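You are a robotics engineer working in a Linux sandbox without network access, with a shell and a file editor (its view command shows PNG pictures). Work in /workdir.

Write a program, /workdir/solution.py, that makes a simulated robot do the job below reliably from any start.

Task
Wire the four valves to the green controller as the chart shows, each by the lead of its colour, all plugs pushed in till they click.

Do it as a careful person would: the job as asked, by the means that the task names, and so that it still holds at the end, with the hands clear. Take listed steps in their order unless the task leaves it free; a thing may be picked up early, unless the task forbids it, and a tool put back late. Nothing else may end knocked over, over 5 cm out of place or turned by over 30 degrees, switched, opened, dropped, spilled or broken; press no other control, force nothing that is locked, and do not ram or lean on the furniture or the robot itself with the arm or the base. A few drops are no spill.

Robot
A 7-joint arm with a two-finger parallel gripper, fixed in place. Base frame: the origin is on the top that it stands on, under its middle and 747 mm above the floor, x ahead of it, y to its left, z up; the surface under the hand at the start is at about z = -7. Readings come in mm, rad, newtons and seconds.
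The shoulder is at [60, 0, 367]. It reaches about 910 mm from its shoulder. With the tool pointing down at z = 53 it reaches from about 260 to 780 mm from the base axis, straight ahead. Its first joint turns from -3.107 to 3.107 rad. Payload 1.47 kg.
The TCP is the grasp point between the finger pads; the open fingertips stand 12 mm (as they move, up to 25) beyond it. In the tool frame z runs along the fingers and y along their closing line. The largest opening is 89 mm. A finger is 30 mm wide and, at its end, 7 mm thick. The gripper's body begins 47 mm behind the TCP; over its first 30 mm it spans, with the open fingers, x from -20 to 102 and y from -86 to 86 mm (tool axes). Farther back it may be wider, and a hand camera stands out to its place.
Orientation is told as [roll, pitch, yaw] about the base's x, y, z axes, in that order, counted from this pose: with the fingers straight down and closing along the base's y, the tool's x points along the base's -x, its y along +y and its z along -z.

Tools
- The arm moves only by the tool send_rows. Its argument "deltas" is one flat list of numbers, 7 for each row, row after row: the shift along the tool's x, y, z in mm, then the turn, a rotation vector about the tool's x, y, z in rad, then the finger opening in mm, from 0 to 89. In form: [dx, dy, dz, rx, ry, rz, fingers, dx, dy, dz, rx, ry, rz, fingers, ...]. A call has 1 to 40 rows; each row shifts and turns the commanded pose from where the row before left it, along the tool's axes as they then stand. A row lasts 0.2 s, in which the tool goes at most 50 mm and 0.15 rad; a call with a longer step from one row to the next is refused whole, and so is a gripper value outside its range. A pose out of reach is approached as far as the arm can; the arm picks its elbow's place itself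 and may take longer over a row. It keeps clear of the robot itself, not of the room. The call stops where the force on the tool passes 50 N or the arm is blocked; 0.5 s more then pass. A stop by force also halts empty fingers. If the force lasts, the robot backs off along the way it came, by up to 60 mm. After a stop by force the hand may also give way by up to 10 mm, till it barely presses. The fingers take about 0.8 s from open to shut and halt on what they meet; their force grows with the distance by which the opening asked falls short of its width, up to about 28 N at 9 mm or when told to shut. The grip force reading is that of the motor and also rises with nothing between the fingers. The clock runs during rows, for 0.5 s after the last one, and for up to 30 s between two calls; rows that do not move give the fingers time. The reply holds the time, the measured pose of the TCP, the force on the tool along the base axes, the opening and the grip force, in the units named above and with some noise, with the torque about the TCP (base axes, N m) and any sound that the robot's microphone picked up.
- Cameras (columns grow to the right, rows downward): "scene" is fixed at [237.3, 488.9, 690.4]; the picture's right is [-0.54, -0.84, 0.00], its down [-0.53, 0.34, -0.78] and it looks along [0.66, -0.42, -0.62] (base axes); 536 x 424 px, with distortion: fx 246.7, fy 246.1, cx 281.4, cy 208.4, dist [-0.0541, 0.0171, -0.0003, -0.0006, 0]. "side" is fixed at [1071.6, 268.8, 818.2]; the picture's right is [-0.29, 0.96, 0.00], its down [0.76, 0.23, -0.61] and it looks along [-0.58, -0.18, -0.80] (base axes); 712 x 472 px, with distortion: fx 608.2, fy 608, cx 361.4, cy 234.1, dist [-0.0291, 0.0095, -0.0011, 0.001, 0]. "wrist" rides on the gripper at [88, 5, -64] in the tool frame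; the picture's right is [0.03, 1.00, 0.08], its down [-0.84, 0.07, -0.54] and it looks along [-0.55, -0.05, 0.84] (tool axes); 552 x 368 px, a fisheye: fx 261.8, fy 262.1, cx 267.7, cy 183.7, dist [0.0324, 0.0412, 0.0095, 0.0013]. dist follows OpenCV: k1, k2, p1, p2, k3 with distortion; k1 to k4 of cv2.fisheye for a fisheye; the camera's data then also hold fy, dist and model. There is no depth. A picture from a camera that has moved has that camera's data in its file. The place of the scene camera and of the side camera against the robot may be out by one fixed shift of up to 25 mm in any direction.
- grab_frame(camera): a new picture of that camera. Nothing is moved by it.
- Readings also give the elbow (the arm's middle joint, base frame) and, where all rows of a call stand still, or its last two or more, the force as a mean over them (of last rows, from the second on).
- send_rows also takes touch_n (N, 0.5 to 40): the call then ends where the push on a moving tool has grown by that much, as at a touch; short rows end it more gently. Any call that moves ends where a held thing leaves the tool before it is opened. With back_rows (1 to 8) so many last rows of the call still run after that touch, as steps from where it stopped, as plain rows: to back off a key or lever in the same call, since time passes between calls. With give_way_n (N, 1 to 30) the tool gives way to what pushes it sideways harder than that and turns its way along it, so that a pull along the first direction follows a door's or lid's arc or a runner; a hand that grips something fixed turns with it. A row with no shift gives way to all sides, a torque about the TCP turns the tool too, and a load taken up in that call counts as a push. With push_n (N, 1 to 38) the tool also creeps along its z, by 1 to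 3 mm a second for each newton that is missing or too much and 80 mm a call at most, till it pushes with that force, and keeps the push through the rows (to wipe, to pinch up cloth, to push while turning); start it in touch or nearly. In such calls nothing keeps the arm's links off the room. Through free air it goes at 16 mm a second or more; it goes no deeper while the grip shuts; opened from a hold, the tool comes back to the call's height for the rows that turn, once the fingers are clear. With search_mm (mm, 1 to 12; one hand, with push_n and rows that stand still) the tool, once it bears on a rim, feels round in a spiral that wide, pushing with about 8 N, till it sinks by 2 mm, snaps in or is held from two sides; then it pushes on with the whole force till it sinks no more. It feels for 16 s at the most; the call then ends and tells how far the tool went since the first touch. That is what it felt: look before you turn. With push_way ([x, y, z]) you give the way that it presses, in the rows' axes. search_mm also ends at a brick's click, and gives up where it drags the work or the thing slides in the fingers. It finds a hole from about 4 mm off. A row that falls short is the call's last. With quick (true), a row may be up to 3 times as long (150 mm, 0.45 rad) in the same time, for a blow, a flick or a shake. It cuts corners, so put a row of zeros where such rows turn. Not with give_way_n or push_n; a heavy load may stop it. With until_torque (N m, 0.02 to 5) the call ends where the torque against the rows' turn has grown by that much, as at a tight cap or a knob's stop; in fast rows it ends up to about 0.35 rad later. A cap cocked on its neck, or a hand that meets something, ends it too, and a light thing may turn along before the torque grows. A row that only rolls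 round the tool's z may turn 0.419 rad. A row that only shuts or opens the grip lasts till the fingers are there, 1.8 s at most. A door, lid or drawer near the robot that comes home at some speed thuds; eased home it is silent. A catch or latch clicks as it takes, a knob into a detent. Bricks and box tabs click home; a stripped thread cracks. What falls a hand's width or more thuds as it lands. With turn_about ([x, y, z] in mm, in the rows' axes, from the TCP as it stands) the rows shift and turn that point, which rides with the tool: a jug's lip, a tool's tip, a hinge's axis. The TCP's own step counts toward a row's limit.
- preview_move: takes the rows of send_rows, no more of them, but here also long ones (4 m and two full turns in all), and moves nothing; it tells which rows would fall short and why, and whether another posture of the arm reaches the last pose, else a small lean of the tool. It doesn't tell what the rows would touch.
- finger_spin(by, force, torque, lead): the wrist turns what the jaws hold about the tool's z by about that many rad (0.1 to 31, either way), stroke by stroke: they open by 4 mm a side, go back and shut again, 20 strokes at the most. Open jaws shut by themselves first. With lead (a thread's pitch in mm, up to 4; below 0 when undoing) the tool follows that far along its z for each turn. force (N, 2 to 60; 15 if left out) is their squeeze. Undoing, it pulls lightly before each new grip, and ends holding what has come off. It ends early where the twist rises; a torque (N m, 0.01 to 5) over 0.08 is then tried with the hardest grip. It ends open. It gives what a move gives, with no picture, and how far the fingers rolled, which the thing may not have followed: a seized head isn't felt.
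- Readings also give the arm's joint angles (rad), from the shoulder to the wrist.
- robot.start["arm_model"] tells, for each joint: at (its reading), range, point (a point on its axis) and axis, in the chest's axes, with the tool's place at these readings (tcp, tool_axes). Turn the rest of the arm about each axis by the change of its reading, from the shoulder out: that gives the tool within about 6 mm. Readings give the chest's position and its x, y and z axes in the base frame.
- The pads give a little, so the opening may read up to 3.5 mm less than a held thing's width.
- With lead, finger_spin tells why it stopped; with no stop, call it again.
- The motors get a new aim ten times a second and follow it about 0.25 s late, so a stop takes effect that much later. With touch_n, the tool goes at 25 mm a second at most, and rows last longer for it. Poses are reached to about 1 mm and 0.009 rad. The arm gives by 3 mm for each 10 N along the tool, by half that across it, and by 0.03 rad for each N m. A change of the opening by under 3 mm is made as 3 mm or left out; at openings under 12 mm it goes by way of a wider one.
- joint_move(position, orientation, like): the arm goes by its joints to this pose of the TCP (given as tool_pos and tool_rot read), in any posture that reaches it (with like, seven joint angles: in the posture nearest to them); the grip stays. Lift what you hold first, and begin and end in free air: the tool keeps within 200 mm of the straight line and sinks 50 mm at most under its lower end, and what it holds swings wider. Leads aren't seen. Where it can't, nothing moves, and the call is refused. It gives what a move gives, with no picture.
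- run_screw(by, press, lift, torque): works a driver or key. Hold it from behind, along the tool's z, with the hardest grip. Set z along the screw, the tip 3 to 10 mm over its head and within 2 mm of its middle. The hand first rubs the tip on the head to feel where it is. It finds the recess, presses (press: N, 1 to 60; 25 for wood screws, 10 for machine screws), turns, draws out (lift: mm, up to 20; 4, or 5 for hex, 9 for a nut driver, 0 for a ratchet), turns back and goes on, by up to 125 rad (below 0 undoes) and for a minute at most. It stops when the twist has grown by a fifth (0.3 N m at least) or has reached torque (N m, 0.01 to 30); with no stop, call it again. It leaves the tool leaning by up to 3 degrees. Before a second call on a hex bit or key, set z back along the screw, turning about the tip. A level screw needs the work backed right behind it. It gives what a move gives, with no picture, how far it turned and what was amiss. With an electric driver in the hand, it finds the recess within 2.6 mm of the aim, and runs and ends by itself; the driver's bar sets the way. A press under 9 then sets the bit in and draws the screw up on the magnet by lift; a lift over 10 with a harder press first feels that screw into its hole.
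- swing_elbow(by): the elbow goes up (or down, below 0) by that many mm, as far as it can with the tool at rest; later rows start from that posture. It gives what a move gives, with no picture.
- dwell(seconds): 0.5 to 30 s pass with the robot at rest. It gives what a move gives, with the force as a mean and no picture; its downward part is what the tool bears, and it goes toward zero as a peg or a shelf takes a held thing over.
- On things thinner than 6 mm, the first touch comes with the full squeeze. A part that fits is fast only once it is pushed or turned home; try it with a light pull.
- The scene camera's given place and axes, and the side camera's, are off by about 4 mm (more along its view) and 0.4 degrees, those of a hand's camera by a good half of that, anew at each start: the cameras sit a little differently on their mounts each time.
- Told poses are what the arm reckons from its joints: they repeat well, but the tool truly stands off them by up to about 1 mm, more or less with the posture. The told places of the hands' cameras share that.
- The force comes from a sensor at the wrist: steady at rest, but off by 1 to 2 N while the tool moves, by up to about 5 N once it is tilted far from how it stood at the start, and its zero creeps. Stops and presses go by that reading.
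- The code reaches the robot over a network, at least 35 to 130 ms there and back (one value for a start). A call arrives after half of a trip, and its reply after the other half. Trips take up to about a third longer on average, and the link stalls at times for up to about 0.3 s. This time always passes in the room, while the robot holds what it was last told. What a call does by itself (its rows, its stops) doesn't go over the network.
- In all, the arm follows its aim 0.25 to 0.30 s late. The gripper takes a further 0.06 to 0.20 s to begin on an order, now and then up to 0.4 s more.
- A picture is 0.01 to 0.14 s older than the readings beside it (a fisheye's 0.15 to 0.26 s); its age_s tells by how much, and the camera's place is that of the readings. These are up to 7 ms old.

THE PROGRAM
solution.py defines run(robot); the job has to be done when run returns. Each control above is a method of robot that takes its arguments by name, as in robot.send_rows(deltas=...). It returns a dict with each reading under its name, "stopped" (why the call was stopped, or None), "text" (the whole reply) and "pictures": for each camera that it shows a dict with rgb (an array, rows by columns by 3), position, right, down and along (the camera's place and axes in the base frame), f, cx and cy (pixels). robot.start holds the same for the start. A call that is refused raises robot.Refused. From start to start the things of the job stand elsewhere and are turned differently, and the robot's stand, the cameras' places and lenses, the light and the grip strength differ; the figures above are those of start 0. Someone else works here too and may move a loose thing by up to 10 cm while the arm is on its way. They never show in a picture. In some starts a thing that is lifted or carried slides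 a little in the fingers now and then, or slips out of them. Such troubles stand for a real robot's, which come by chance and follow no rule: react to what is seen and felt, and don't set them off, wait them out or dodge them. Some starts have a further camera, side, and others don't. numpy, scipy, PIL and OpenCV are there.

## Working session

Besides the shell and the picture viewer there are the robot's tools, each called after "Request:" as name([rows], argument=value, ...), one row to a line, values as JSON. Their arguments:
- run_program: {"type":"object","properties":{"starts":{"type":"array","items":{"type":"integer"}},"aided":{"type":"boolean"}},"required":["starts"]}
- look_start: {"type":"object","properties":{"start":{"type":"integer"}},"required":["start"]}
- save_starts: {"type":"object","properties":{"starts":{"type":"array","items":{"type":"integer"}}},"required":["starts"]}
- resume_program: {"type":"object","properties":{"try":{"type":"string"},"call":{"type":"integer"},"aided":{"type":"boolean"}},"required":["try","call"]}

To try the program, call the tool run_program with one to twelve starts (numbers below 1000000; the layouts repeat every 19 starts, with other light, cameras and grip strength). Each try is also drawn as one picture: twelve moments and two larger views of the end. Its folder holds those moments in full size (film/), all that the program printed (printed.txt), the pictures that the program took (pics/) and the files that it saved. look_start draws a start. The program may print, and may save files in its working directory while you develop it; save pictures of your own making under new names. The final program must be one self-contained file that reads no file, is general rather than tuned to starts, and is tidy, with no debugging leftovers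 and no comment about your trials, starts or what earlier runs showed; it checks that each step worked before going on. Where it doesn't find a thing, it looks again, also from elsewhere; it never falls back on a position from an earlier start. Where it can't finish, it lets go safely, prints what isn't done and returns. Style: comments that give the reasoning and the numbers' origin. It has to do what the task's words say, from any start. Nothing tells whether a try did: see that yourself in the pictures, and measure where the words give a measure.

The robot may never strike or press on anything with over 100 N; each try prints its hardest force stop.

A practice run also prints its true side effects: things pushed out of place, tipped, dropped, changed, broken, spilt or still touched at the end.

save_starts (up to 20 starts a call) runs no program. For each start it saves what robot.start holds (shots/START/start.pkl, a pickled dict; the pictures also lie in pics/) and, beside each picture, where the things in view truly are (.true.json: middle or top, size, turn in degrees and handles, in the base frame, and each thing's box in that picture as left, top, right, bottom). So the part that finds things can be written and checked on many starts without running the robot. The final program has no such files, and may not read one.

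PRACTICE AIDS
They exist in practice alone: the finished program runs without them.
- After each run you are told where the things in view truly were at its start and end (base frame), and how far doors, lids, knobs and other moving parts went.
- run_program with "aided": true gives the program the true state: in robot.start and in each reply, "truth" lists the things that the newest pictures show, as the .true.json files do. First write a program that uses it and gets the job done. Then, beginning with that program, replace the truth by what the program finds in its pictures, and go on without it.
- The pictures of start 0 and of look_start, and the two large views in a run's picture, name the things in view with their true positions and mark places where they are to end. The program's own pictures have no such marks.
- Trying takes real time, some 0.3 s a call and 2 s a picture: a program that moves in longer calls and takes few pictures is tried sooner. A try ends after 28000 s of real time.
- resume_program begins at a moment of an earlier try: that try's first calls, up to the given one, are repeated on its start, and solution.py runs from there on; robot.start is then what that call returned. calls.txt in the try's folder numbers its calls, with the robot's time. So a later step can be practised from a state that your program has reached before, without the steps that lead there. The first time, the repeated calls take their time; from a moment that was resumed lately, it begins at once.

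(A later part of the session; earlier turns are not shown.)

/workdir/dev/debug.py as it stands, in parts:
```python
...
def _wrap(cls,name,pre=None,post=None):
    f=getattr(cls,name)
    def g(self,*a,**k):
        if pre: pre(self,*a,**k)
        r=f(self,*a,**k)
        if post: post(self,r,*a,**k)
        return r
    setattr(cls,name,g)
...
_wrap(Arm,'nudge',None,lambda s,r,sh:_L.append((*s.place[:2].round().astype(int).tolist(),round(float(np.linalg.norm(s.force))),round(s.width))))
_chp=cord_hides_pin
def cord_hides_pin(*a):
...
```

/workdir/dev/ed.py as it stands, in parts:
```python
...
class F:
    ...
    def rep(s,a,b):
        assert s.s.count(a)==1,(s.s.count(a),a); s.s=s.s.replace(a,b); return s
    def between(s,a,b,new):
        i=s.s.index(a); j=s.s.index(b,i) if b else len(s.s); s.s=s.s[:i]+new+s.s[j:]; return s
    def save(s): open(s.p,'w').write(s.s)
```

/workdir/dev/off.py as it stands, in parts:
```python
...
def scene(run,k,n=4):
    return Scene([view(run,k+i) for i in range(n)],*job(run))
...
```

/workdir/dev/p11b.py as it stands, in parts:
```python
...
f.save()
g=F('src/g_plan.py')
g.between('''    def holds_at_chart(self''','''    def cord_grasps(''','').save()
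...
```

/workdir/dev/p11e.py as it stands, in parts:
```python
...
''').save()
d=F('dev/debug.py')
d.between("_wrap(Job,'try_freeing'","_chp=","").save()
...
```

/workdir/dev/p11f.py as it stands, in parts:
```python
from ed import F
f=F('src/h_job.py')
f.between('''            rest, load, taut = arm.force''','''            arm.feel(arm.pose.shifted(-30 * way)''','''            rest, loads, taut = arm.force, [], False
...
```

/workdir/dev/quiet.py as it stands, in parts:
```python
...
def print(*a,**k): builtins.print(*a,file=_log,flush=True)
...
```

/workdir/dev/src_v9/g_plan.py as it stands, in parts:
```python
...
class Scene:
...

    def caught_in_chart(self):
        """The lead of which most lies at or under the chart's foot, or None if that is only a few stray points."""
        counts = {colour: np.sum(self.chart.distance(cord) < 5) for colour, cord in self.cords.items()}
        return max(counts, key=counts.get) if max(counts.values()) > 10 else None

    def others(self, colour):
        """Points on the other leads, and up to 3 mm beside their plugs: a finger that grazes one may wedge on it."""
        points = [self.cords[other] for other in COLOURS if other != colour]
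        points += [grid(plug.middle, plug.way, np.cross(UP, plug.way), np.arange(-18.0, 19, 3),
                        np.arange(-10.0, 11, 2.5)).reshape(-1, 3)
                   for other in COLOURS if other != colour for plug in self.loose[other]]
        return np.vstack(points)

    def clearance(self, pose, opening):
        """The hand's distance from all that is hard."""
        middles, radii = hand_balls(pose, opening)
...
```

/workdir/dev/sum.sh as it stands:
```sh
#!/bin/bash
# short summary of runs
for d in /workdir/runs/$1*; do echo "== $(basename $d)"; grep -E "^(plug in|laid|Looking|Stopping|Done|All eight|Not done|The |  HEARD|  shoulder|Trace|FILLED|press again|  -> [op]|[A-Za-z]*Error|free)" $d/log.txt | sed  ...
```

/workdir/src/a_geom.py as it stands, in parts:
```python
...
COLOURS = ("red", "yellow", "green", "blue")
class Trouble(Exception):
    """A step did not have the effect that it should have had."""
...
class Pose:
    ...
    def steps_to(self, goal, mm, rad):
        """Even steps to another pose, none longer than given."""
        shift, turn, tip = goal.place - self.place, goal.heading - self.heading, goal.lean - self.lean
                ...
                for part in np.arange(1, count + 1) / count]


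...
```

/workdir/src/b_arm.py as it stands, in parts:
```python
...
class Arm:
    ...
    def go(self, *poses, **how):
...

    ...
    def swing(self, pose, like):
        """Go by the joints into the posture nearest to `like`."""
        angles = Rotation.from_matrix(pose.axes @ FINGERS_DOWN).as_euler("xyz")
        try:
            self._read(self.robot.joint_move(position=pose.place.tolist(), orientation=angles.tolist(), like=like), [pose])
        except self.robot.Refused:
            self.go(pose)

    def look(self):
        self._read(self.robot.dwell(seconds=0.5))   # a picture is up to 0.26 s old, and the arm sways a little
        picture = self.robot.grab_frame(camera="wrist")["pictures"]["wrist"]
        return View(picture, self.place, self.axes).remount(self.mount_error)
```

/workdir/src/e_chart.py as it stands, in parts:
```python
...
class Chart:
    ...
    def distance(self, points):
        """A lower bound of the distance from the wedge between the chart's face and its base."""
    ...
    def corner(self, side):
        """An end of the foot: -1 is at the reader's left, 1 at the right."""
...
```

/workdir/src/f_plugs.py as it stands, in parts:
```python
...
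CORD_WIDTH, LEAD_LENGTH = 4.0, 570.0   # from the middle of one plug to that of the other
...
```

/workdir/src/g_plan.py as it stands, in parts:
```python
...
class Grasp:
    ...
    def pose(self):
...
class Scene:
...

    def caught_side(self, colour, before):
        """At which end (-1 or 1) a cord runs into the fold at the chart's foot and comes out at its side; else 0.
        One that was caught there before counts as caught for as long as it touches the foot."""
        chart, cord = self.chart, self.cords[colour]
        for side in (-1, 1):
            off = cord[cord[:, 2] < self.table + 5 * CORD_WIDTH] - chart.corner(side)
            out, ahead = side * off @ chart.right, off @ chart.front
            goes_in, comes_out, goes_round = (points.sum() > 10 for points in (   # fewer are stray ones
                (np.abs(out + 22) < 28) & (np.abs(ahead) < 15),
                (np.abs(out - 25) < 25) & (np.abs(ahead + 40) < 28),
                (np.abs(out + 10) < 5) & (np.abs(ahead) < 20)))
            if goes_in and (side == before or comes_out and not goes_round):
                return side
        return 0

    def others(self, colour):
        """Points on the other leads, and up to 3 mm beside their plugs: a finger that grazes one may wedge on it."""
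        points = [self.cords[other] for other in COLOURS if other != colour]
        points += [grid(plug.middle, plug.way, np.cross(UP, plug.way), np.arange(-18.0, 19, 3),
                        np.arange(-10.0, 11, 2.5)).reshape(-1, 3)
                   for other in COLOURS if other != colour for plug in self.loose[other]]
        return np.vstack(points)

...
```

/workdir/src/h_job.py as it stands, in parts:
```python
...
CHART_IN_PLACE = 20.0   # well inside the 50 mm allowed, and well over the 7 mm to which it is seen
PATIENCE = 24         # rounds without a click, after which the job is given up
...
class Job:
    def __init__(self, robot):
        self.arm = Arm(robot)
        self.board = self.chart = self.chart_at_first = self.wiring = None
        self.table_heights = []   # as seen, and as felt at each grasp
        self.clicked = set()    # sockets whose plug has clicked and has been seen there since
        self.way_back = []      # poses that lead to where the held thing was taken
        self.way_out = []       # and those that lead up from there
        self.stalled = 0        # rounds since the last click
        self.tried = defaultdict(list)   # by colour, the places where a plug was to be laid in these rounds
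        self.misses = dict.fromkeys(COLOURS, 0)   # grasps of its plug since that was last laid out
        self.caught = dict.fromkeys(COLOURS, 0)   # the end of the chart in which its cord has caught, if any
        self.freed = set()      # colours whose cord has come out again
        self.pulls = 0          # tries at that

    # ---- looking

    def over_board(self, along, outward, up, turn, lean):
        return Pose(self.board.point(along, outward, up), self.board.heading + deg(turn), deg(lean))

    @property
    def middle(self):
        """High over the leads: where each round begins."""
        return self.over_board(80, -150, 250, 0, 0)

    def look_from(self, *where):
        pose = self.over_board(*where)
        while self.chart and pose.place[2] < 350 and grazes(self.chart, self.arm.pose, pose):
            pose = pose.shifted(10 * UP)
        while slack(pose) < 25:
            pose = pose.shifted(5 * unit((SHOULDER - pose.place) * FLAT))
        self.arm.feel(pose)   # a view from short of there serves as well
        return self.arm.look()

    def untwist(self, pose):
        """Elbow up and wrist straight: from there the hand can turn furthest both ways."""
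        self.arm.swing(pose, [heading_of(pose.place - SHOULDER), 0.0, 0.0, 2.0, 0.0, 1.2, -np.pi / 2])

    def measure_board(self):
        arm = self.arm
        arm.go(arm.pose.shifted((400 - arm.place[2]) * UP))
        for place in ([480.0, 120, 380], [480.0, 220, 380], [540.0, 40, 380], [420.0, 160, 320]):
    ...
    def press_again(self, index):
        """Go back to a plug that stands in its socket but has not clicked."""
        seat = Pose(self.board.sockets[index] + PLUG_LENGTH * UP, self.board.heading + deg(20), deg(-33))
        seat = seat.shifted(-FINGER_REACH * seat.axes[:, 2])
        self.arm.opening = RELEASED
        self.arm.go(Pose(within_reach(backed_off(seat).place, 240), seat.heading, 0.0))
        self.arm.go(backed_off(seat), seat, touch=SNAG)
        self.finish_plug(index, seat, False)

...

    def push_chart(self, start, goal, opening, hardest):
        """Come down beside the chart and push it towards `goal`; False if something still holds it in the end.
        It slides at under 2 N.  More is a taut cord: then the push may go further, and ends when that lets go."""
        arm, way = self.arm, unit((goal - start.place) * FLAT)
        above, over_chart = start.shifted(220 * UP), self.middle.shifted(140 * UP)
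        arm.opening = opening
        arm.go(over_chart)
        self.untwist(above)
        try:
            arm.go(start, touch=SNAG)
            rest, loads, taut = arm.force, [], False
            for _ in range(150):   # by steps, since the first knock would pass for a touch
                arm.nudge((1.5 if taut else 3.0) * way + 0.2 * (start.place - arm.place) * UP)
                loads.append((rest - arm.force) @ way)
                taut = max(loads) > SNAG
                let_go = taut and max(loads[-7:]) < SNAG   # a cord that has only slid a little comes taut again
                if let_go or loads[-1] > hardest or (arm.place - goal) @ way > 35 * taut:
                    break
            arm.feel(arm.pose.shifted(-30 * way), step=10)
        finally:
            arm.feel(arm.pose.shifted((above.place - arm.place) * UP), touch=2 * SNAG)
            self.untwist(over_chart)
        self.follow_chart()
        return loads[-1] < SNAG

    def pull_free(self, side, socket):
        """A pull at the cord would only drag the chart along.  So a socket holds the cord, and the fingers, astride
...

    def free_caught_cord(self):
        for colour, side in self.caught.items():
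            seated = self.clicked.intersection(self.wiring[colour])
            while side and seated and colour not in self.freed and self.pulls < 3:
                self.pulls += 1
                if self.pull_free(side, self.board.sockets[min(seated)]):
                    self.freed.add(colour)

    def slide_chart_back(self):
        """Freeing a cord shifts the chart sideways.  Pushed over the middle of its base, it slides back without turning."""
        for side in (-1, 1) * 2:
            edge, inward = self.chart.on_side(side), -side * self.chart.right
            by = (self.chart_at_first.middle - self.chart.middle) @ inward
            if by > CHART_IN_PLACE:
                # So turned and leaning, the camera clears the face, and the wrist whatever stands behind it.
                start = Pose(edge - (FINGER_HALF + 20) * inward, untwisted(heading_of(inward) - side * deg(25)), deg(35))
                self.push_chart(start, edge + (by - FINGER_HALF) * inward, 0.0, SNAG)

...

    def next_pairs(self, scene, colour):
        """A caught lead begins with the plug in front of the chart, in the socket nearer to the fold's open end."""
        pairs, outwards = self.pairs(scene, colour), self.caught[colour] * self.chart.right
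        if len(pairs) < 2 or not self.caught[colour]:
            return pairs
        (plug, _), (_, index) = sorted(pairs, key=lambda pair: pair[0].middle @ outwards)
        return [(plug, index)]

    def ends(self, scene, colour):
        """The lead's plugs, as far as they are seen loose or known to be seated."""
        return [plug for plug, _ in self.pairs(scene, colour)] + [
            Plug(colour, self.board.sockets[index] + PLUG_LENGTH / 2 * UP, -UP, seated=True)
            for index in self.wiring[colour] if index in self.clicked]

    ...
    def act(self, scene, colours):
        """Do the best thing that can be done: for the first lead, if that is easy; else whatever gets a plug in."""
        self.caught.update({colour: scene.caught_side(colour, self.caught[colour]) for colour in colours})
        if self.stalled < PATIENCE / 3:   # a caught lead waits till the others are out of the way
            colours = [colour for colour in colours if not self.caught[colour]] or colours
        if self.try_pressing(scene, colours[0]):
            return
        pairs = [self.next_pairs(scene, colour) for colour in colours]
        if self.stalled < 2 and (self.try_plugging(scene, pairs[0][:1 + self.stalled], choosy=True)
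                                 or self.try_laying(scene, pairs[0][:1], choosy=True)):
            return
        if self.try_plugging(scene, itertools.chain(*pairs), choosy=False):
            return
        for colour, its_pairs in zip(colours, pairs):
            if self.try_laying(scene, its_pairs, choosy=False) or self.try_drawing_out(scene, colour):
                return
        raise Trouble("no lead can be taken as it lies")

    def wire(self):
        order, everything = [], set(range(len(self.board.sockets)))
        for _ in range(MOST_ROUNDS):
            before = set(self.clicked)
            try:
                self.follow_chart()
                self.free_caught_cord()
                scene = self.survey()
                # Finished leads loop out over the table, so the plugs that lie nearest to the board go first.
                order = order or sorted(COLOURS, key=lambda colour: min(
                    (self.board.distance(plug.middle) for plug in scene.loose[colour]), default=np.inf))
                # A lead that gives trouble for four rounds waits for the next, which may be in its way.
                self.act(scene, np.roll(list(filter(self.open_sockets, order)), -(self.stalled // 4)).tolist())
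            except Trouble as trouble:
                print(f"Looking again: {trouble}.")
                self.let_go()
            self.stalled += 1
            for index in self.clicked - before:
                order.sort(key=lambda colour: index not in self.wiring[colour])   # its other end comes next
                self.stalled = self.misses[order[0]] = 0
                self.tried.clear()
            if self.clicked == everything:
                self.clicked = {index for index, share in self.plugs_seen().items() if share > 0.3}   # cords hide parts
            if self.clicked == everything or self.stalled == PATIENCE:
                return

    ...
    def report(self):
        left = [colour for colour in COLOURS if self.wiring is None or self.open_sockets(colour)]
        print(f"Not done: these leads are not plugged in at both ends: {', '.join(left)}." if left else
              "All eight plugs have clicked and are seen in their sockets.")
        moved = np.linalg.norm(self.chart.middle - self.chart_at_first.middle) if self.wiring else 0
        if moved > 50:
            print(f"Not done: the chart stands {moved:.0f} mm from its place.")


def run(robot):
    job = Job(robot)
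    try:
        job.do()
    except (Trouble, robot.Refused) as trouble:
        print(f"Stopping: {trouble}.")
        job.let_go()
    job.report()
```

```bash
cd /workdir/dev && cat > p11g.py <<'EOF'
from ed import F
g=F('src/g_plan.py')
g.between('''    def caught_side(self''','''    def others(self''','''    def caught_in_chart(self):
        """For each lead that runs into the fold at the chart's foot and comes out at its side: at which end."""
        chart, caught = self.chart, {}
        for (colour, cord), side in itertools.product(self.cords.items(), (-1, 1)):
            off = cord[cord[:, 2] < self.table + 5 * CORD_WIDTH] - chart.corner(side)
            out, ahead = side * off @ chart.right, off @ chart.front
            goes_in, comes_out, goes_round = (points.sum() > 10 for points in (   # fewer are stray ones
                (np.abs(out + 22) < 28) & (np.abs(ahead) < 15),
                (np.abs(out - 25) < 25) & (np.abs(ahead + 40) < 28),
                (np.abs(out + 10) < 5) & (np.abs(ahead) < 20)))
            if goes_in and comes_out and not goes_round:
                caught[colour] = side
        return caught

''').save()
f=F('src/h_job.py')
f.between('''        self.caught = dict.fromkeys''','''
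    # ---- looking''','''        self.caught = {}        # by colour, the end of the chart in which a cord has caught
        self.pulls = 0          # tries at freeing one
''')
f.rep('''        arm.opening = opening
        arm.go(over_chart)
        self.untwist(above)
''','''        arm.opening = opening
        arm.go(over_chart)
        self.swing_over(above)
''')
f.rep('''            self.untwist(over_chart)
''','''            self.swing_over(over_chart)
''')
f.rep('''    def push_chart(self, start''','''    @property
    def chart_moved(self):
        return np.linalg.norm(self.chart.middle - self.chart_at_first.middle)

    def anchor(self, colour):
        """Of a caught lead's sockets, the one from which the cord pulls towards the fold's open end."""
        return max(self.wiring[colour], key=lambda index: self.caught[colour] * self.chart.right @ self.board.sockets[index])

    def swing_over(self, pose):
        """By the joints, which keeps the elbow off the walls; and in short legs, which keeps the way straight."""
        for step in self.arm.pose.steps_to(pose, 200.0, 1.0):
            self.untwist(step)

    def push_chart(self, start''')
f.between('''    def free_caught_cord(self):''','''    def slide_chart_back''','''    def free_caught_cord(self):
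        """As soon as a socket holds it.  If it has not dragged the chart along by then, it was not caught after all."""
        for colour, side in list(self.caught.items()):
            index = self.anchor(colour)
            while index in self.clicked and colour in self.caught:
                self.pulls += 1
                if self.chart_moved < CHART_IN_PLACE or self.pulls > 3 or self.pull_free(side, self.board.sockets[index]):
                    del self.caught[colour]

''')
f.rep('''            if by > CHART_IN_PLACE:
''','''            if CHART_IN_PLACE < by < 150:   # any further off, the hand has no room beside it
''')
f.between('''    def next_pairs(self''','''    def ends(self''','''    def next_pairs(self, scene, colour):
        """A caught lead begins with the plug that lies in front of the chart."""
        pairs, side = self.pairs(scene, colour), self.caught.get(colour)
        return [(plug, self.anchor(colour)) for plug, _ in pairs
                if side and side * self.chart.right @ (plug.middle - self.chart.corner(side)) < 0] or pairs

''')
f.between('''        self.caught.update(''','''        if self.stalled < PATIENCE / 3''','')
f.rep("if not self.caught[colour]] or colours","if colour not in self.caught] or colours")
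f.rep('''                # Finished leads loop out over the table, so the plugs that lie nearest to the board go first.
                order = order or sorted(COLOURS, key=lambda colour: min(
                    (self.board.distance(plug.middle) for plug in scene.loose[colour]), default=np.inf))
''','''                if not order:
                    self.caught = scene.caught_in_chart()
                    # Finished leads loop out over the table, so the plugs that lie nearest to the board go first.
                    order = sorted(COLOURS, key=lambda colour: min(
                        (self.board.distance(plug.middle) for plug in scene.loose[colour]), default=np.inf))
''')
f.between('''        moved = np.linalg.norm(self.chart.middle''','''

def run(''','''        if self.wiring and self.chart_moved > 50:
            print(f"Not done: the chart stands {self.chart_moved:.0f} mm from its place.")
''')
f.save()
a=F('src/b_arm.py')
a.rep('''            self.go(pose)

''','''            self.go(pose)
        if self.reply["stopped"]:
            raise Trouble(f"the arm did not get through ({self.reply['stopped']})")

''').save()
d=F('dev/debug.py')
d.rep("_chp=cord","_wrap(Scene,'caught_in_chart',None,lambda s,r:r and print('free: CAUGHT',r))\n_chp=cord").save()
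EOF
python3 p11g.py; cd ..; ./build.sh dev/quiet.py dev/debug.py; sed -n '/def press_by_shoulder/,/def look_with_pin/p;/def press_again/,/a cord that has caught/p' src/h_job.py | head -5; grep -h "press again" -A45 runs/02[0-9]*/log.txt | grep -E "press again|->" | head -12
```

```text
    def press_by_shoulder(self, index, heading):
        """With the fingertips on the plug's back, either side of its cord, the push does not hang on friction."""
        arm = self.arm
        goal = Pose(self.board.sockets[index] + (PLUG_LENGTH * self.board.scale + FINGER_REACH) * UP, heading, 0.0)
        arm.go(goal.shifted((PIN_LENGTH + 2) * UP), touch=SNAG)
press again 4
  -> part way
  -> part way
```

```bash
cd /workdir/dev && cat > p11h.py <<'EOF'
from ed import F
f=F('src/h_job.py')
f.between('''    def free_caught_cord(self):''','''    def slide_chart_back''','''    def free_caught_cord(self):
        """As soon as a socket holds it.  If it has not dragged the chart along by then, it was not caught after all."""
        for colour, side in list(self.caught.items()):
            index = self.anchor(colour)
            if index in self.clicked and self.chart_moved > CHART_IN_PLACE:
                while self.pulls < 3:
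                    self.pulls += 1
                    if self.pull_free(side, self.board.sockets[index]):
                        break
                del self.caught[colour]
                self.press_again(index)   # the pull may have raised the plug

''')
f.rep('"""Go back to a plug that stands in its socket but has not clicked."""','"""Go back to a plug that stands in its socket but may not be home."""')
f.save()
EOF
python3 p11h.py; cd ..; ./build.sh dev/quiet.py dev/debug.py
```

```text
(no output)
```

Request:
run_program(starts=[99,137,156,175,194], aided=true)

```text
start 99: the program ran to its end; ended at 2402 s after 1291 calls; force stops 0; side effects: none; picture: runs/048_start99/film.png
truly, at the start (base frame, mm): red lead middle [577.0, -72.0, -5.0]; red plug middle [852.0, -107.0, 0.0], turned -93.0 degrees; red plug middle [302.0, -46.0, 0.0], turned 14.0 degrees; blue lead middle [601.0, -129.0, -3.0]; blue plug middle [872.0, -146.0, 0.0], turned -83.0 degrees; blue plug middle [330.0, -87.0, 0.0], turned 98.0 degrees; yellow lead middle [482.0, -28.0, -5.0]; yellow plug middle [754.0, -32.0, 0.0], turned -75.0 degrees; yellow plug middle [215.0, 38.0, 0.0], turned -110.0 degrees; green lead middle [400.0, -16.0, -3.0]; green plug middle [624.0, -115.0, 0.0], turned 131.0 degrees; green plug middle [173.0, 23.0, 1.0], turned 133.0 degrees
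truly, at the end (base frame, mm): red lead middle [449.0, 52.0, 78.0]; red plug middle [556.0, 124.0, 63.0], turned -91.0 degrees; red plug middle [343.0, 129.0, 89.0], turned 157.0 degrees; blue lead middle [615.0, 50.0, 62.0]; blue plug middle [520.0, 125.0, 63.0], turned -1.0 degrees; blue plug middle [751.0, 109.0, 89.0], turned 120.0 degrees; yellow lead middle [378.0, 46.0, 65.0]; yellow plug middle [484.0, 127.0, 63.0], turned -93.0 degrees; yellow plug middle [254.0, 133.0, 89.0], turned 155.0 degrees; green lead middle [578.0, 73.0, 92.0]; green plug middle [449.0, 129.0, 63.0], turned -6.0 degrees; green plug middle [661.0, 113.0, 89.0], turned -28.0 degrees; wiring chart middle [465.0, -275.0, 126.0], turned -170.0 degrees

start 137: the program ran to its end; ended at 3744 s after 2111 calls; force stops 0; side effects: none; picture: runs/048_start137/film.png
truly, at the start (base frame, mm): red lead middle [577.0, -72.0, -5.0]; red plug middle [852.0, -107.0, 0.0], turned -93.0 degrees; red plug middle [302.0, -46.0, 0.0], turned 14.0 degrees; blue lead middle [601.0, -129.0, -3.0]; blue plug middle [872.0, -146.0, 0.0], turned -83.0 degrees; blue plug middle [330.0, -87.0, 0.0], turned 98.0 degrees; yellow lead middle [482.0, -28.0, -5.0]; yellow plug middle [754.0, -32.0, 0.0], turned -75.0 degrees; yellow plug middle [215.0, 38.0, 0.0], turned -110.0 degrees; green lead middle [400.0, -16.0, -3.0]; green plug middle [624.0, -115.0, 0.0], turned 131.0 degrees; green plug middle [173.0, 23.0, 1.0], turned 133.0 degrees; wiring chart middle [461.0, -275.0, 126.0], turned -171.0 degrees
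truly, at the end (base frame, mm): red lead middle [484.0, -8.0, 35.0]; red plug middle [556.0, 123.0, 64.0], turned -90.0 degrees; red plug middle [464.0, -85.0, 2.0], turned -16.0 degrees; blue lead middle [603.0, 43.0, 66.0]; blue plug middle [520.0, 125.0, 63.0], turned 130.0 degrees; blue plug middle [751.0, 109.0, 89.0], turned 114.0 degrees; yellow lead middle [383.0, 46.0, 88.0]; yellow plug middle [485.0, 127.0, 63.0], turned -93.0 degrees; yellow plug middle [254.0, 134.0, 89.0], turned 156.0 degrees; green lead middle [511.0, 51.0, 85.0]; green plug middle [661.0, 113.0, 89.0], turned -117.0 degrees; green plug middle [448.0, 129.0, 64.0], turned 139.0 degrees; wiring chart middle [463.0, -276.0, 126.0], turned -170.0 degrees

start 156: the program ran to its end; ended at 1692 s after 971 calls; force stops 0; side effects: none; picture: runs/048_start156/film.png
truly, at the start (base frame, mm): red lead middle [577.0, -72.0, -5.0]; red plug middle [852.0, -107.0, 0.0], turned -93.0 degrees; red plug middle [302.0, -46.0, 0.0], turned 14.0 degrees; blue lead middle [601.0, -129.0, -3.0]; blue plug middle [872.0, -146.0, 0.0], turned -83.0 degrees; blue plug middle [330.0, -87.0, 0.0], turned 98.0 degrees; yellow lead middle [482.0, -28.0, -5.0]; yellow plug middle [754.0, -32.0, 0.0], turned -75.0 degrees; yellow plug middle [215.0, 38.0, 0.0], turned -110.0 degrees; green lead middle [400.0, -16.0, -3.0]; green plug middle [624.0, -115.0, 0.0], turned 131.0 degrees; green plug middle [173.0, 23.0, 1.0], turned 133.0 degrees; wiring chart middle [461.0, -275.0, 126.0], turned -171.0 degrees
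truly, at the end (base frame, mm): red lead middle [425.0, 53.0, 97.0]; red plug middle [556.0, 123.0, 63.0], turned -92.0 degrees; red plug middle [343.0, 130.0, 90.0], turned 93.0 degrees; blue lead middle [599.0, 45.0, 62.0]; blue plug middle [520.0, 125.0, 63.0], turned -29.0 degrees; blue plug middle [751.0, 109.0, 89.0], turned 129.0 degrees; yellow lead middle [382.0, 52.0, 78.0]; yellow plug middle [484.0, 127.0, 63.0], turned -93.0 degrees; yellow plug middle [253.0, 134.0, 89.0], turned 157.0 degrees; green lead middle [516.0, 50.0, 83.0]; green plug middle [661.0, 113.0, 89.0], turned -53.0 degrees; green plug middle [449.0, 128.0, 63.0], turned 87.0 degrees; wiring chart middle [464.0, -284.0, 126.0], turned -166.0 degrees

start 175: the program ran to its end; ended at 1615 s after 925 calls; force stops 0; side effects: none; picture: runs/048_start175/film.png
truly, at the start (base frame, mm): red lead middle [577.0, -72.0, -5.0]; red plug middle [852.0, -107.0, 0.0], turned -93.0 degrees; red plug middle [302.0, -46.0, 0.0], turned 14.0 degrees; blue lead middle [601.0, -129.0, -3.0]; blue plug middle [872.0, -146.0, 0.0], turned -83.0 degrees; blue plug middle [330.0, -87.0, 0.0], turned 98.0 degrees; yellow lead middle [482.0, -28.0, -5.0]; yellow plug middle [754.0, -32.0, 0.0], turned -75.0 degrees; yellow plug middle [215.0, 38.0, 0.0], turned -110.0 degrees; green lead middle [400.0, -16.0, -3.0]; green plug middle [624.0, -115.0, 0.0], turned 131.0 degrees; green plug middle [173.0, 23.0, 1.0], turned 133.0 degrees
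truly, at the end (base frame, mm): red lead middle [427.0, 57.0, 77.0]; red plug middle [556.0, 123.0, 64.0], turned -92.0 degrees; red plug middle [343.0, 129.0, 89.0], turned -12.0 degrees; blue lead middle [590.0, 52.0, 64.0]; blue plug middle [520.0, 126.0, 63.0], turned -28.0 degrees; blue plug middle [751.0, 109.0, 89.0], turned 116.0 degrees; yellow lead middle [393.0, 54.0, 80.0]; yellow plug middle [485.0, 127.0, 63.0], turned -93.0 degrees; yellow plug middle [253.0, 134.0, 89.0], turned 159.0 degrees; green lead middle [482.0, 76.0, 99.0]; green plug middle [661.0, 113.0, 89.0], turned -146.0 degrees; green plug middle [449.0, 129.0, 63.0], turned 66.0 degrees; wiring chart middle [472.0, -298.0, 126.0], turned -168.0 degrees

start 194: the program ran to its end; ended at 1615 s after 956 calls; force stops 0; side effects: none; picture: runs/048_start194/film.png
truly, at the start (base frame, mm): red lead middle [577.0, -72.0, -5.0]; red plug middle [852.0, -107.0, 0.0], turned -93.0 degrees; red plug middle [302.0, -46.0, 0.0], turned 14.0 degrees; blue lead middle [601.0, -129.0, -3.0]; blue plug middle [872.0, -146.0, 0.0], turned -83.0 degrees; blue plug middle [330.0, -87.0, 0.0], turned 98.0 degrees; yellow lead middle [482.0, -28.0, -5.0]; yellow plug middle [754.0, -32.0, 0.0], turned -75.0 degrees; yellow plug middle [215.0, 38.0, 0.0], turned -110.0 degrees; green lead middle [400.0, -16.0, -3.0]; green plug middle [624.0, -115.0, 0.0], turned 131.0 degrees; green plug middle [173.0, 23.0, 1.0], turned 133.0 degrees
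truly, at the end (base frame, mm): red lead middle [442.0, 56.0, 70.0]; red plug middle [556.0, 124.0, 63.0], turned -93.0 degrees; red plug middle [343.0, 129.0, 89.0], turned -50.0 degrees; blue lead middle [598.0, 46.0, 61.0]; blue plug middle [520.0, 125.0, 63.0], turned -47.0 degrees; blue plug middle [751.0, 109.0, 89.0], turned 114.0 degrees; yellow lead middle [385.0, 53.0, 82.0]; yellow plug middle [484.0, 127.0, 63.0], turned -92.0 degrees; yellow plug middle [253.0, 134.0, 89.0], turned 157.0 degrees; green lead middle [509.0, 60.0, 92.0]; green plug middle [661.0, 113.0, 89.0], turned -70.0 degrees; green plug middle [449.0, 129.0, 63.0], turned 121.0 degrees; wiring chart middle [467.0, -283.0, 126.0], turned -163.0 degrees
```

```bash
cd /workdir && dev/sum.sh 048 | sed 's/free: //g' | cut -c1-900; grep -h "free: push.* 30.0" runs/048*/log.txt | cut -c40-200
```

```text
== 048_start137
CAUGHT {'blue': -1}|+y3|lay|+y0|+r5|lay*5|+g2|lay|+g6|lay|!14.5 not one cord.|lay*2|!landed|lay*2|!TOUCH;|+b7|chart [35. 88. 0.] 107|chart [-109. -109. 0.] 101|push [688. -14. 28.] [ 577. -154.] 30.0 True call 1051 599,-131|press again 7|shoulder|part way|shoulder|part way|lay*4|+b4|part way|caught True call 1332|shoulder|lay|!no lead can be taken as it lies.*4|!14.9 not one cord.|!no lead can be taken as it lies.*8|!14.9 not one cord.|!TOUCH;|!no lead can be taken as it lies.|!TOUCH;|!no lead can be taken as it lies.*2|!TOUCH;|F|!TOUCH;|F|lay*2|chart [73. 19. 0.] 100|push [ 148. -339. 164.] [ 238. -321.] 0.0 True call 2111 238,-3|Not done: these leads are not plugged in at both ends: red.|
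== 048_start156
CAUGHT {'blue': -1}|+y3|lay|+y0|+r5|lay*3|+r1|lay|+g6|+g2|rim*2|+b7|chart [34. 86. 0.] 107|chart [-105. -119. 0.] 105|push [686. -15. 27.] [ 579. -154.] 30.0 True call 738 594,-135,|press again 7|shoulder|part way|shoulder|part way|lay|+b4|F|chart [65. 21. 0.] 104|push [ 159. -367. 164.] [ 243. -345.] 0.0 True call 971 244,-34|Done|
== 048_start175
CAUGHT {'blue': -1}|+y3|lay|+y0|+r5|+r1|lay|+g6|lay*2|+g2|+b7|chart [35. 88. 0.] 107|chart [-124. -139. 0.] 103|push [687. -12. 28.] [ 578. -153.] 30.0 True call 718 579,-153,|press again 7|shoulder|part way|shoulder|part way|+b4|F|chart [95. 28. 0.] 102|push [ 139. -375. 162.] [ 247. -350.] 0.0 True call 925 250,-34|Done|
== 048_start194
CAUGHT {'blue': -1}|+y3|lay|+y0|+r5|lay|+r1|rim*2|lay|+g2|lay|+g6|+b7|rim|chart [32. 84. 0.] 108|chart [ -98. -121. 0.] 108|push [684. -15. 28.] [ 577. -153.] 30.0 True call 720 594,-135,|press again 7|shoulder|part way|shoulder|part way|lay|+b4|rim|F|chart [58. 25. 0.] 106|push [ 176. -377. 163.] [ 250. -354.] 0.0 True call 956 250,-35|Done|
== 048_start99
CAUGHT {'blue': -1}|+y3|lay|+y0|+r5|lay|+r1|!TOUCH;|chart [-26. 8. 0.] 103|lay*2|+r1|lay*4|+g2|lay|+g6|+b7|chart [47. 81. 0.] 108|chart [ -92. -108. 0.] 101|push [672. -7. 28.] [ 576. -154.] 30.0 True call 1044 613,-104|press again 7|shoulder|part way|shoulder|part way|lay|+b4|F|chart [73. 19. 0.] 100|push [ 152. -337. 163.] [ 239. -320.] 0.0 True call 1291 241,-3|Done|
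.] 30.0 True call 1051 599,-131,4,30 594,-136,6,30 593,-138,8,30 591,-140,10,30 590,-142,13,31 581,-152,3,30 579,-157,1,30 576,-160,2,30
.] 30.0 True call 738 594,-135,10,31 592,-138,12,31 587,-142,10,38 586,-144,13,38 584,-146,16,38 576,-161,6,35 574,-162,6,35 571,-166,7,34
.] 30.0 True call 718 579,-153,14,35 577,-155,17,35 571,-167,11,35 568,-170,12,35 566,-173,14,34 562,-178,13,34 561,-181,15,34 558,-185,14,34
.] 30.0 True call 720 594,-135,15,31 587,-141,12,38 585,-143,14,38 584,-145,17,38 583,-146,19,38 571,-166,8,36 569,-166,5,35 566,-170,4,35
.] 30.0 True call 1044 613,-104,2,30 608,-112,1,30 603,-120,1,30 598,-128,2,30 593,-135,1,30 589,-143,1,30 583,-151,1,30 578,-159,1,30
```

```bash
cd /workdir && ls && wc -l src/*.py && ls runs | tail -20 && cat build.sh
```

```text
__pycache__
build.sh
dev
pics
runs
shots
solution.py
src
start0
  170 src/a_geom.py
  101 src/b_arm.py
  116 src/c_board.py
   28 src/d_colour.py
  131 src/e_chart.py
  158 src/f_plugs.py
  275 src/g_plan.py
  594 src/h_job.py
 1573 total
041_start23
041_start4
041_start42
041_start61
042_start4
043_start4
044_start4
045_start4
046_start4
047_start118
047_start23
047_start42
047_start61
047_start80
047_start99
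048_start137
048_start156
048_start175
048_start194
048_start99
#!/bin/bash
cd /workdir; cat src/*.py "$@" > solution.py; python3 -m py_compile solution.py
```

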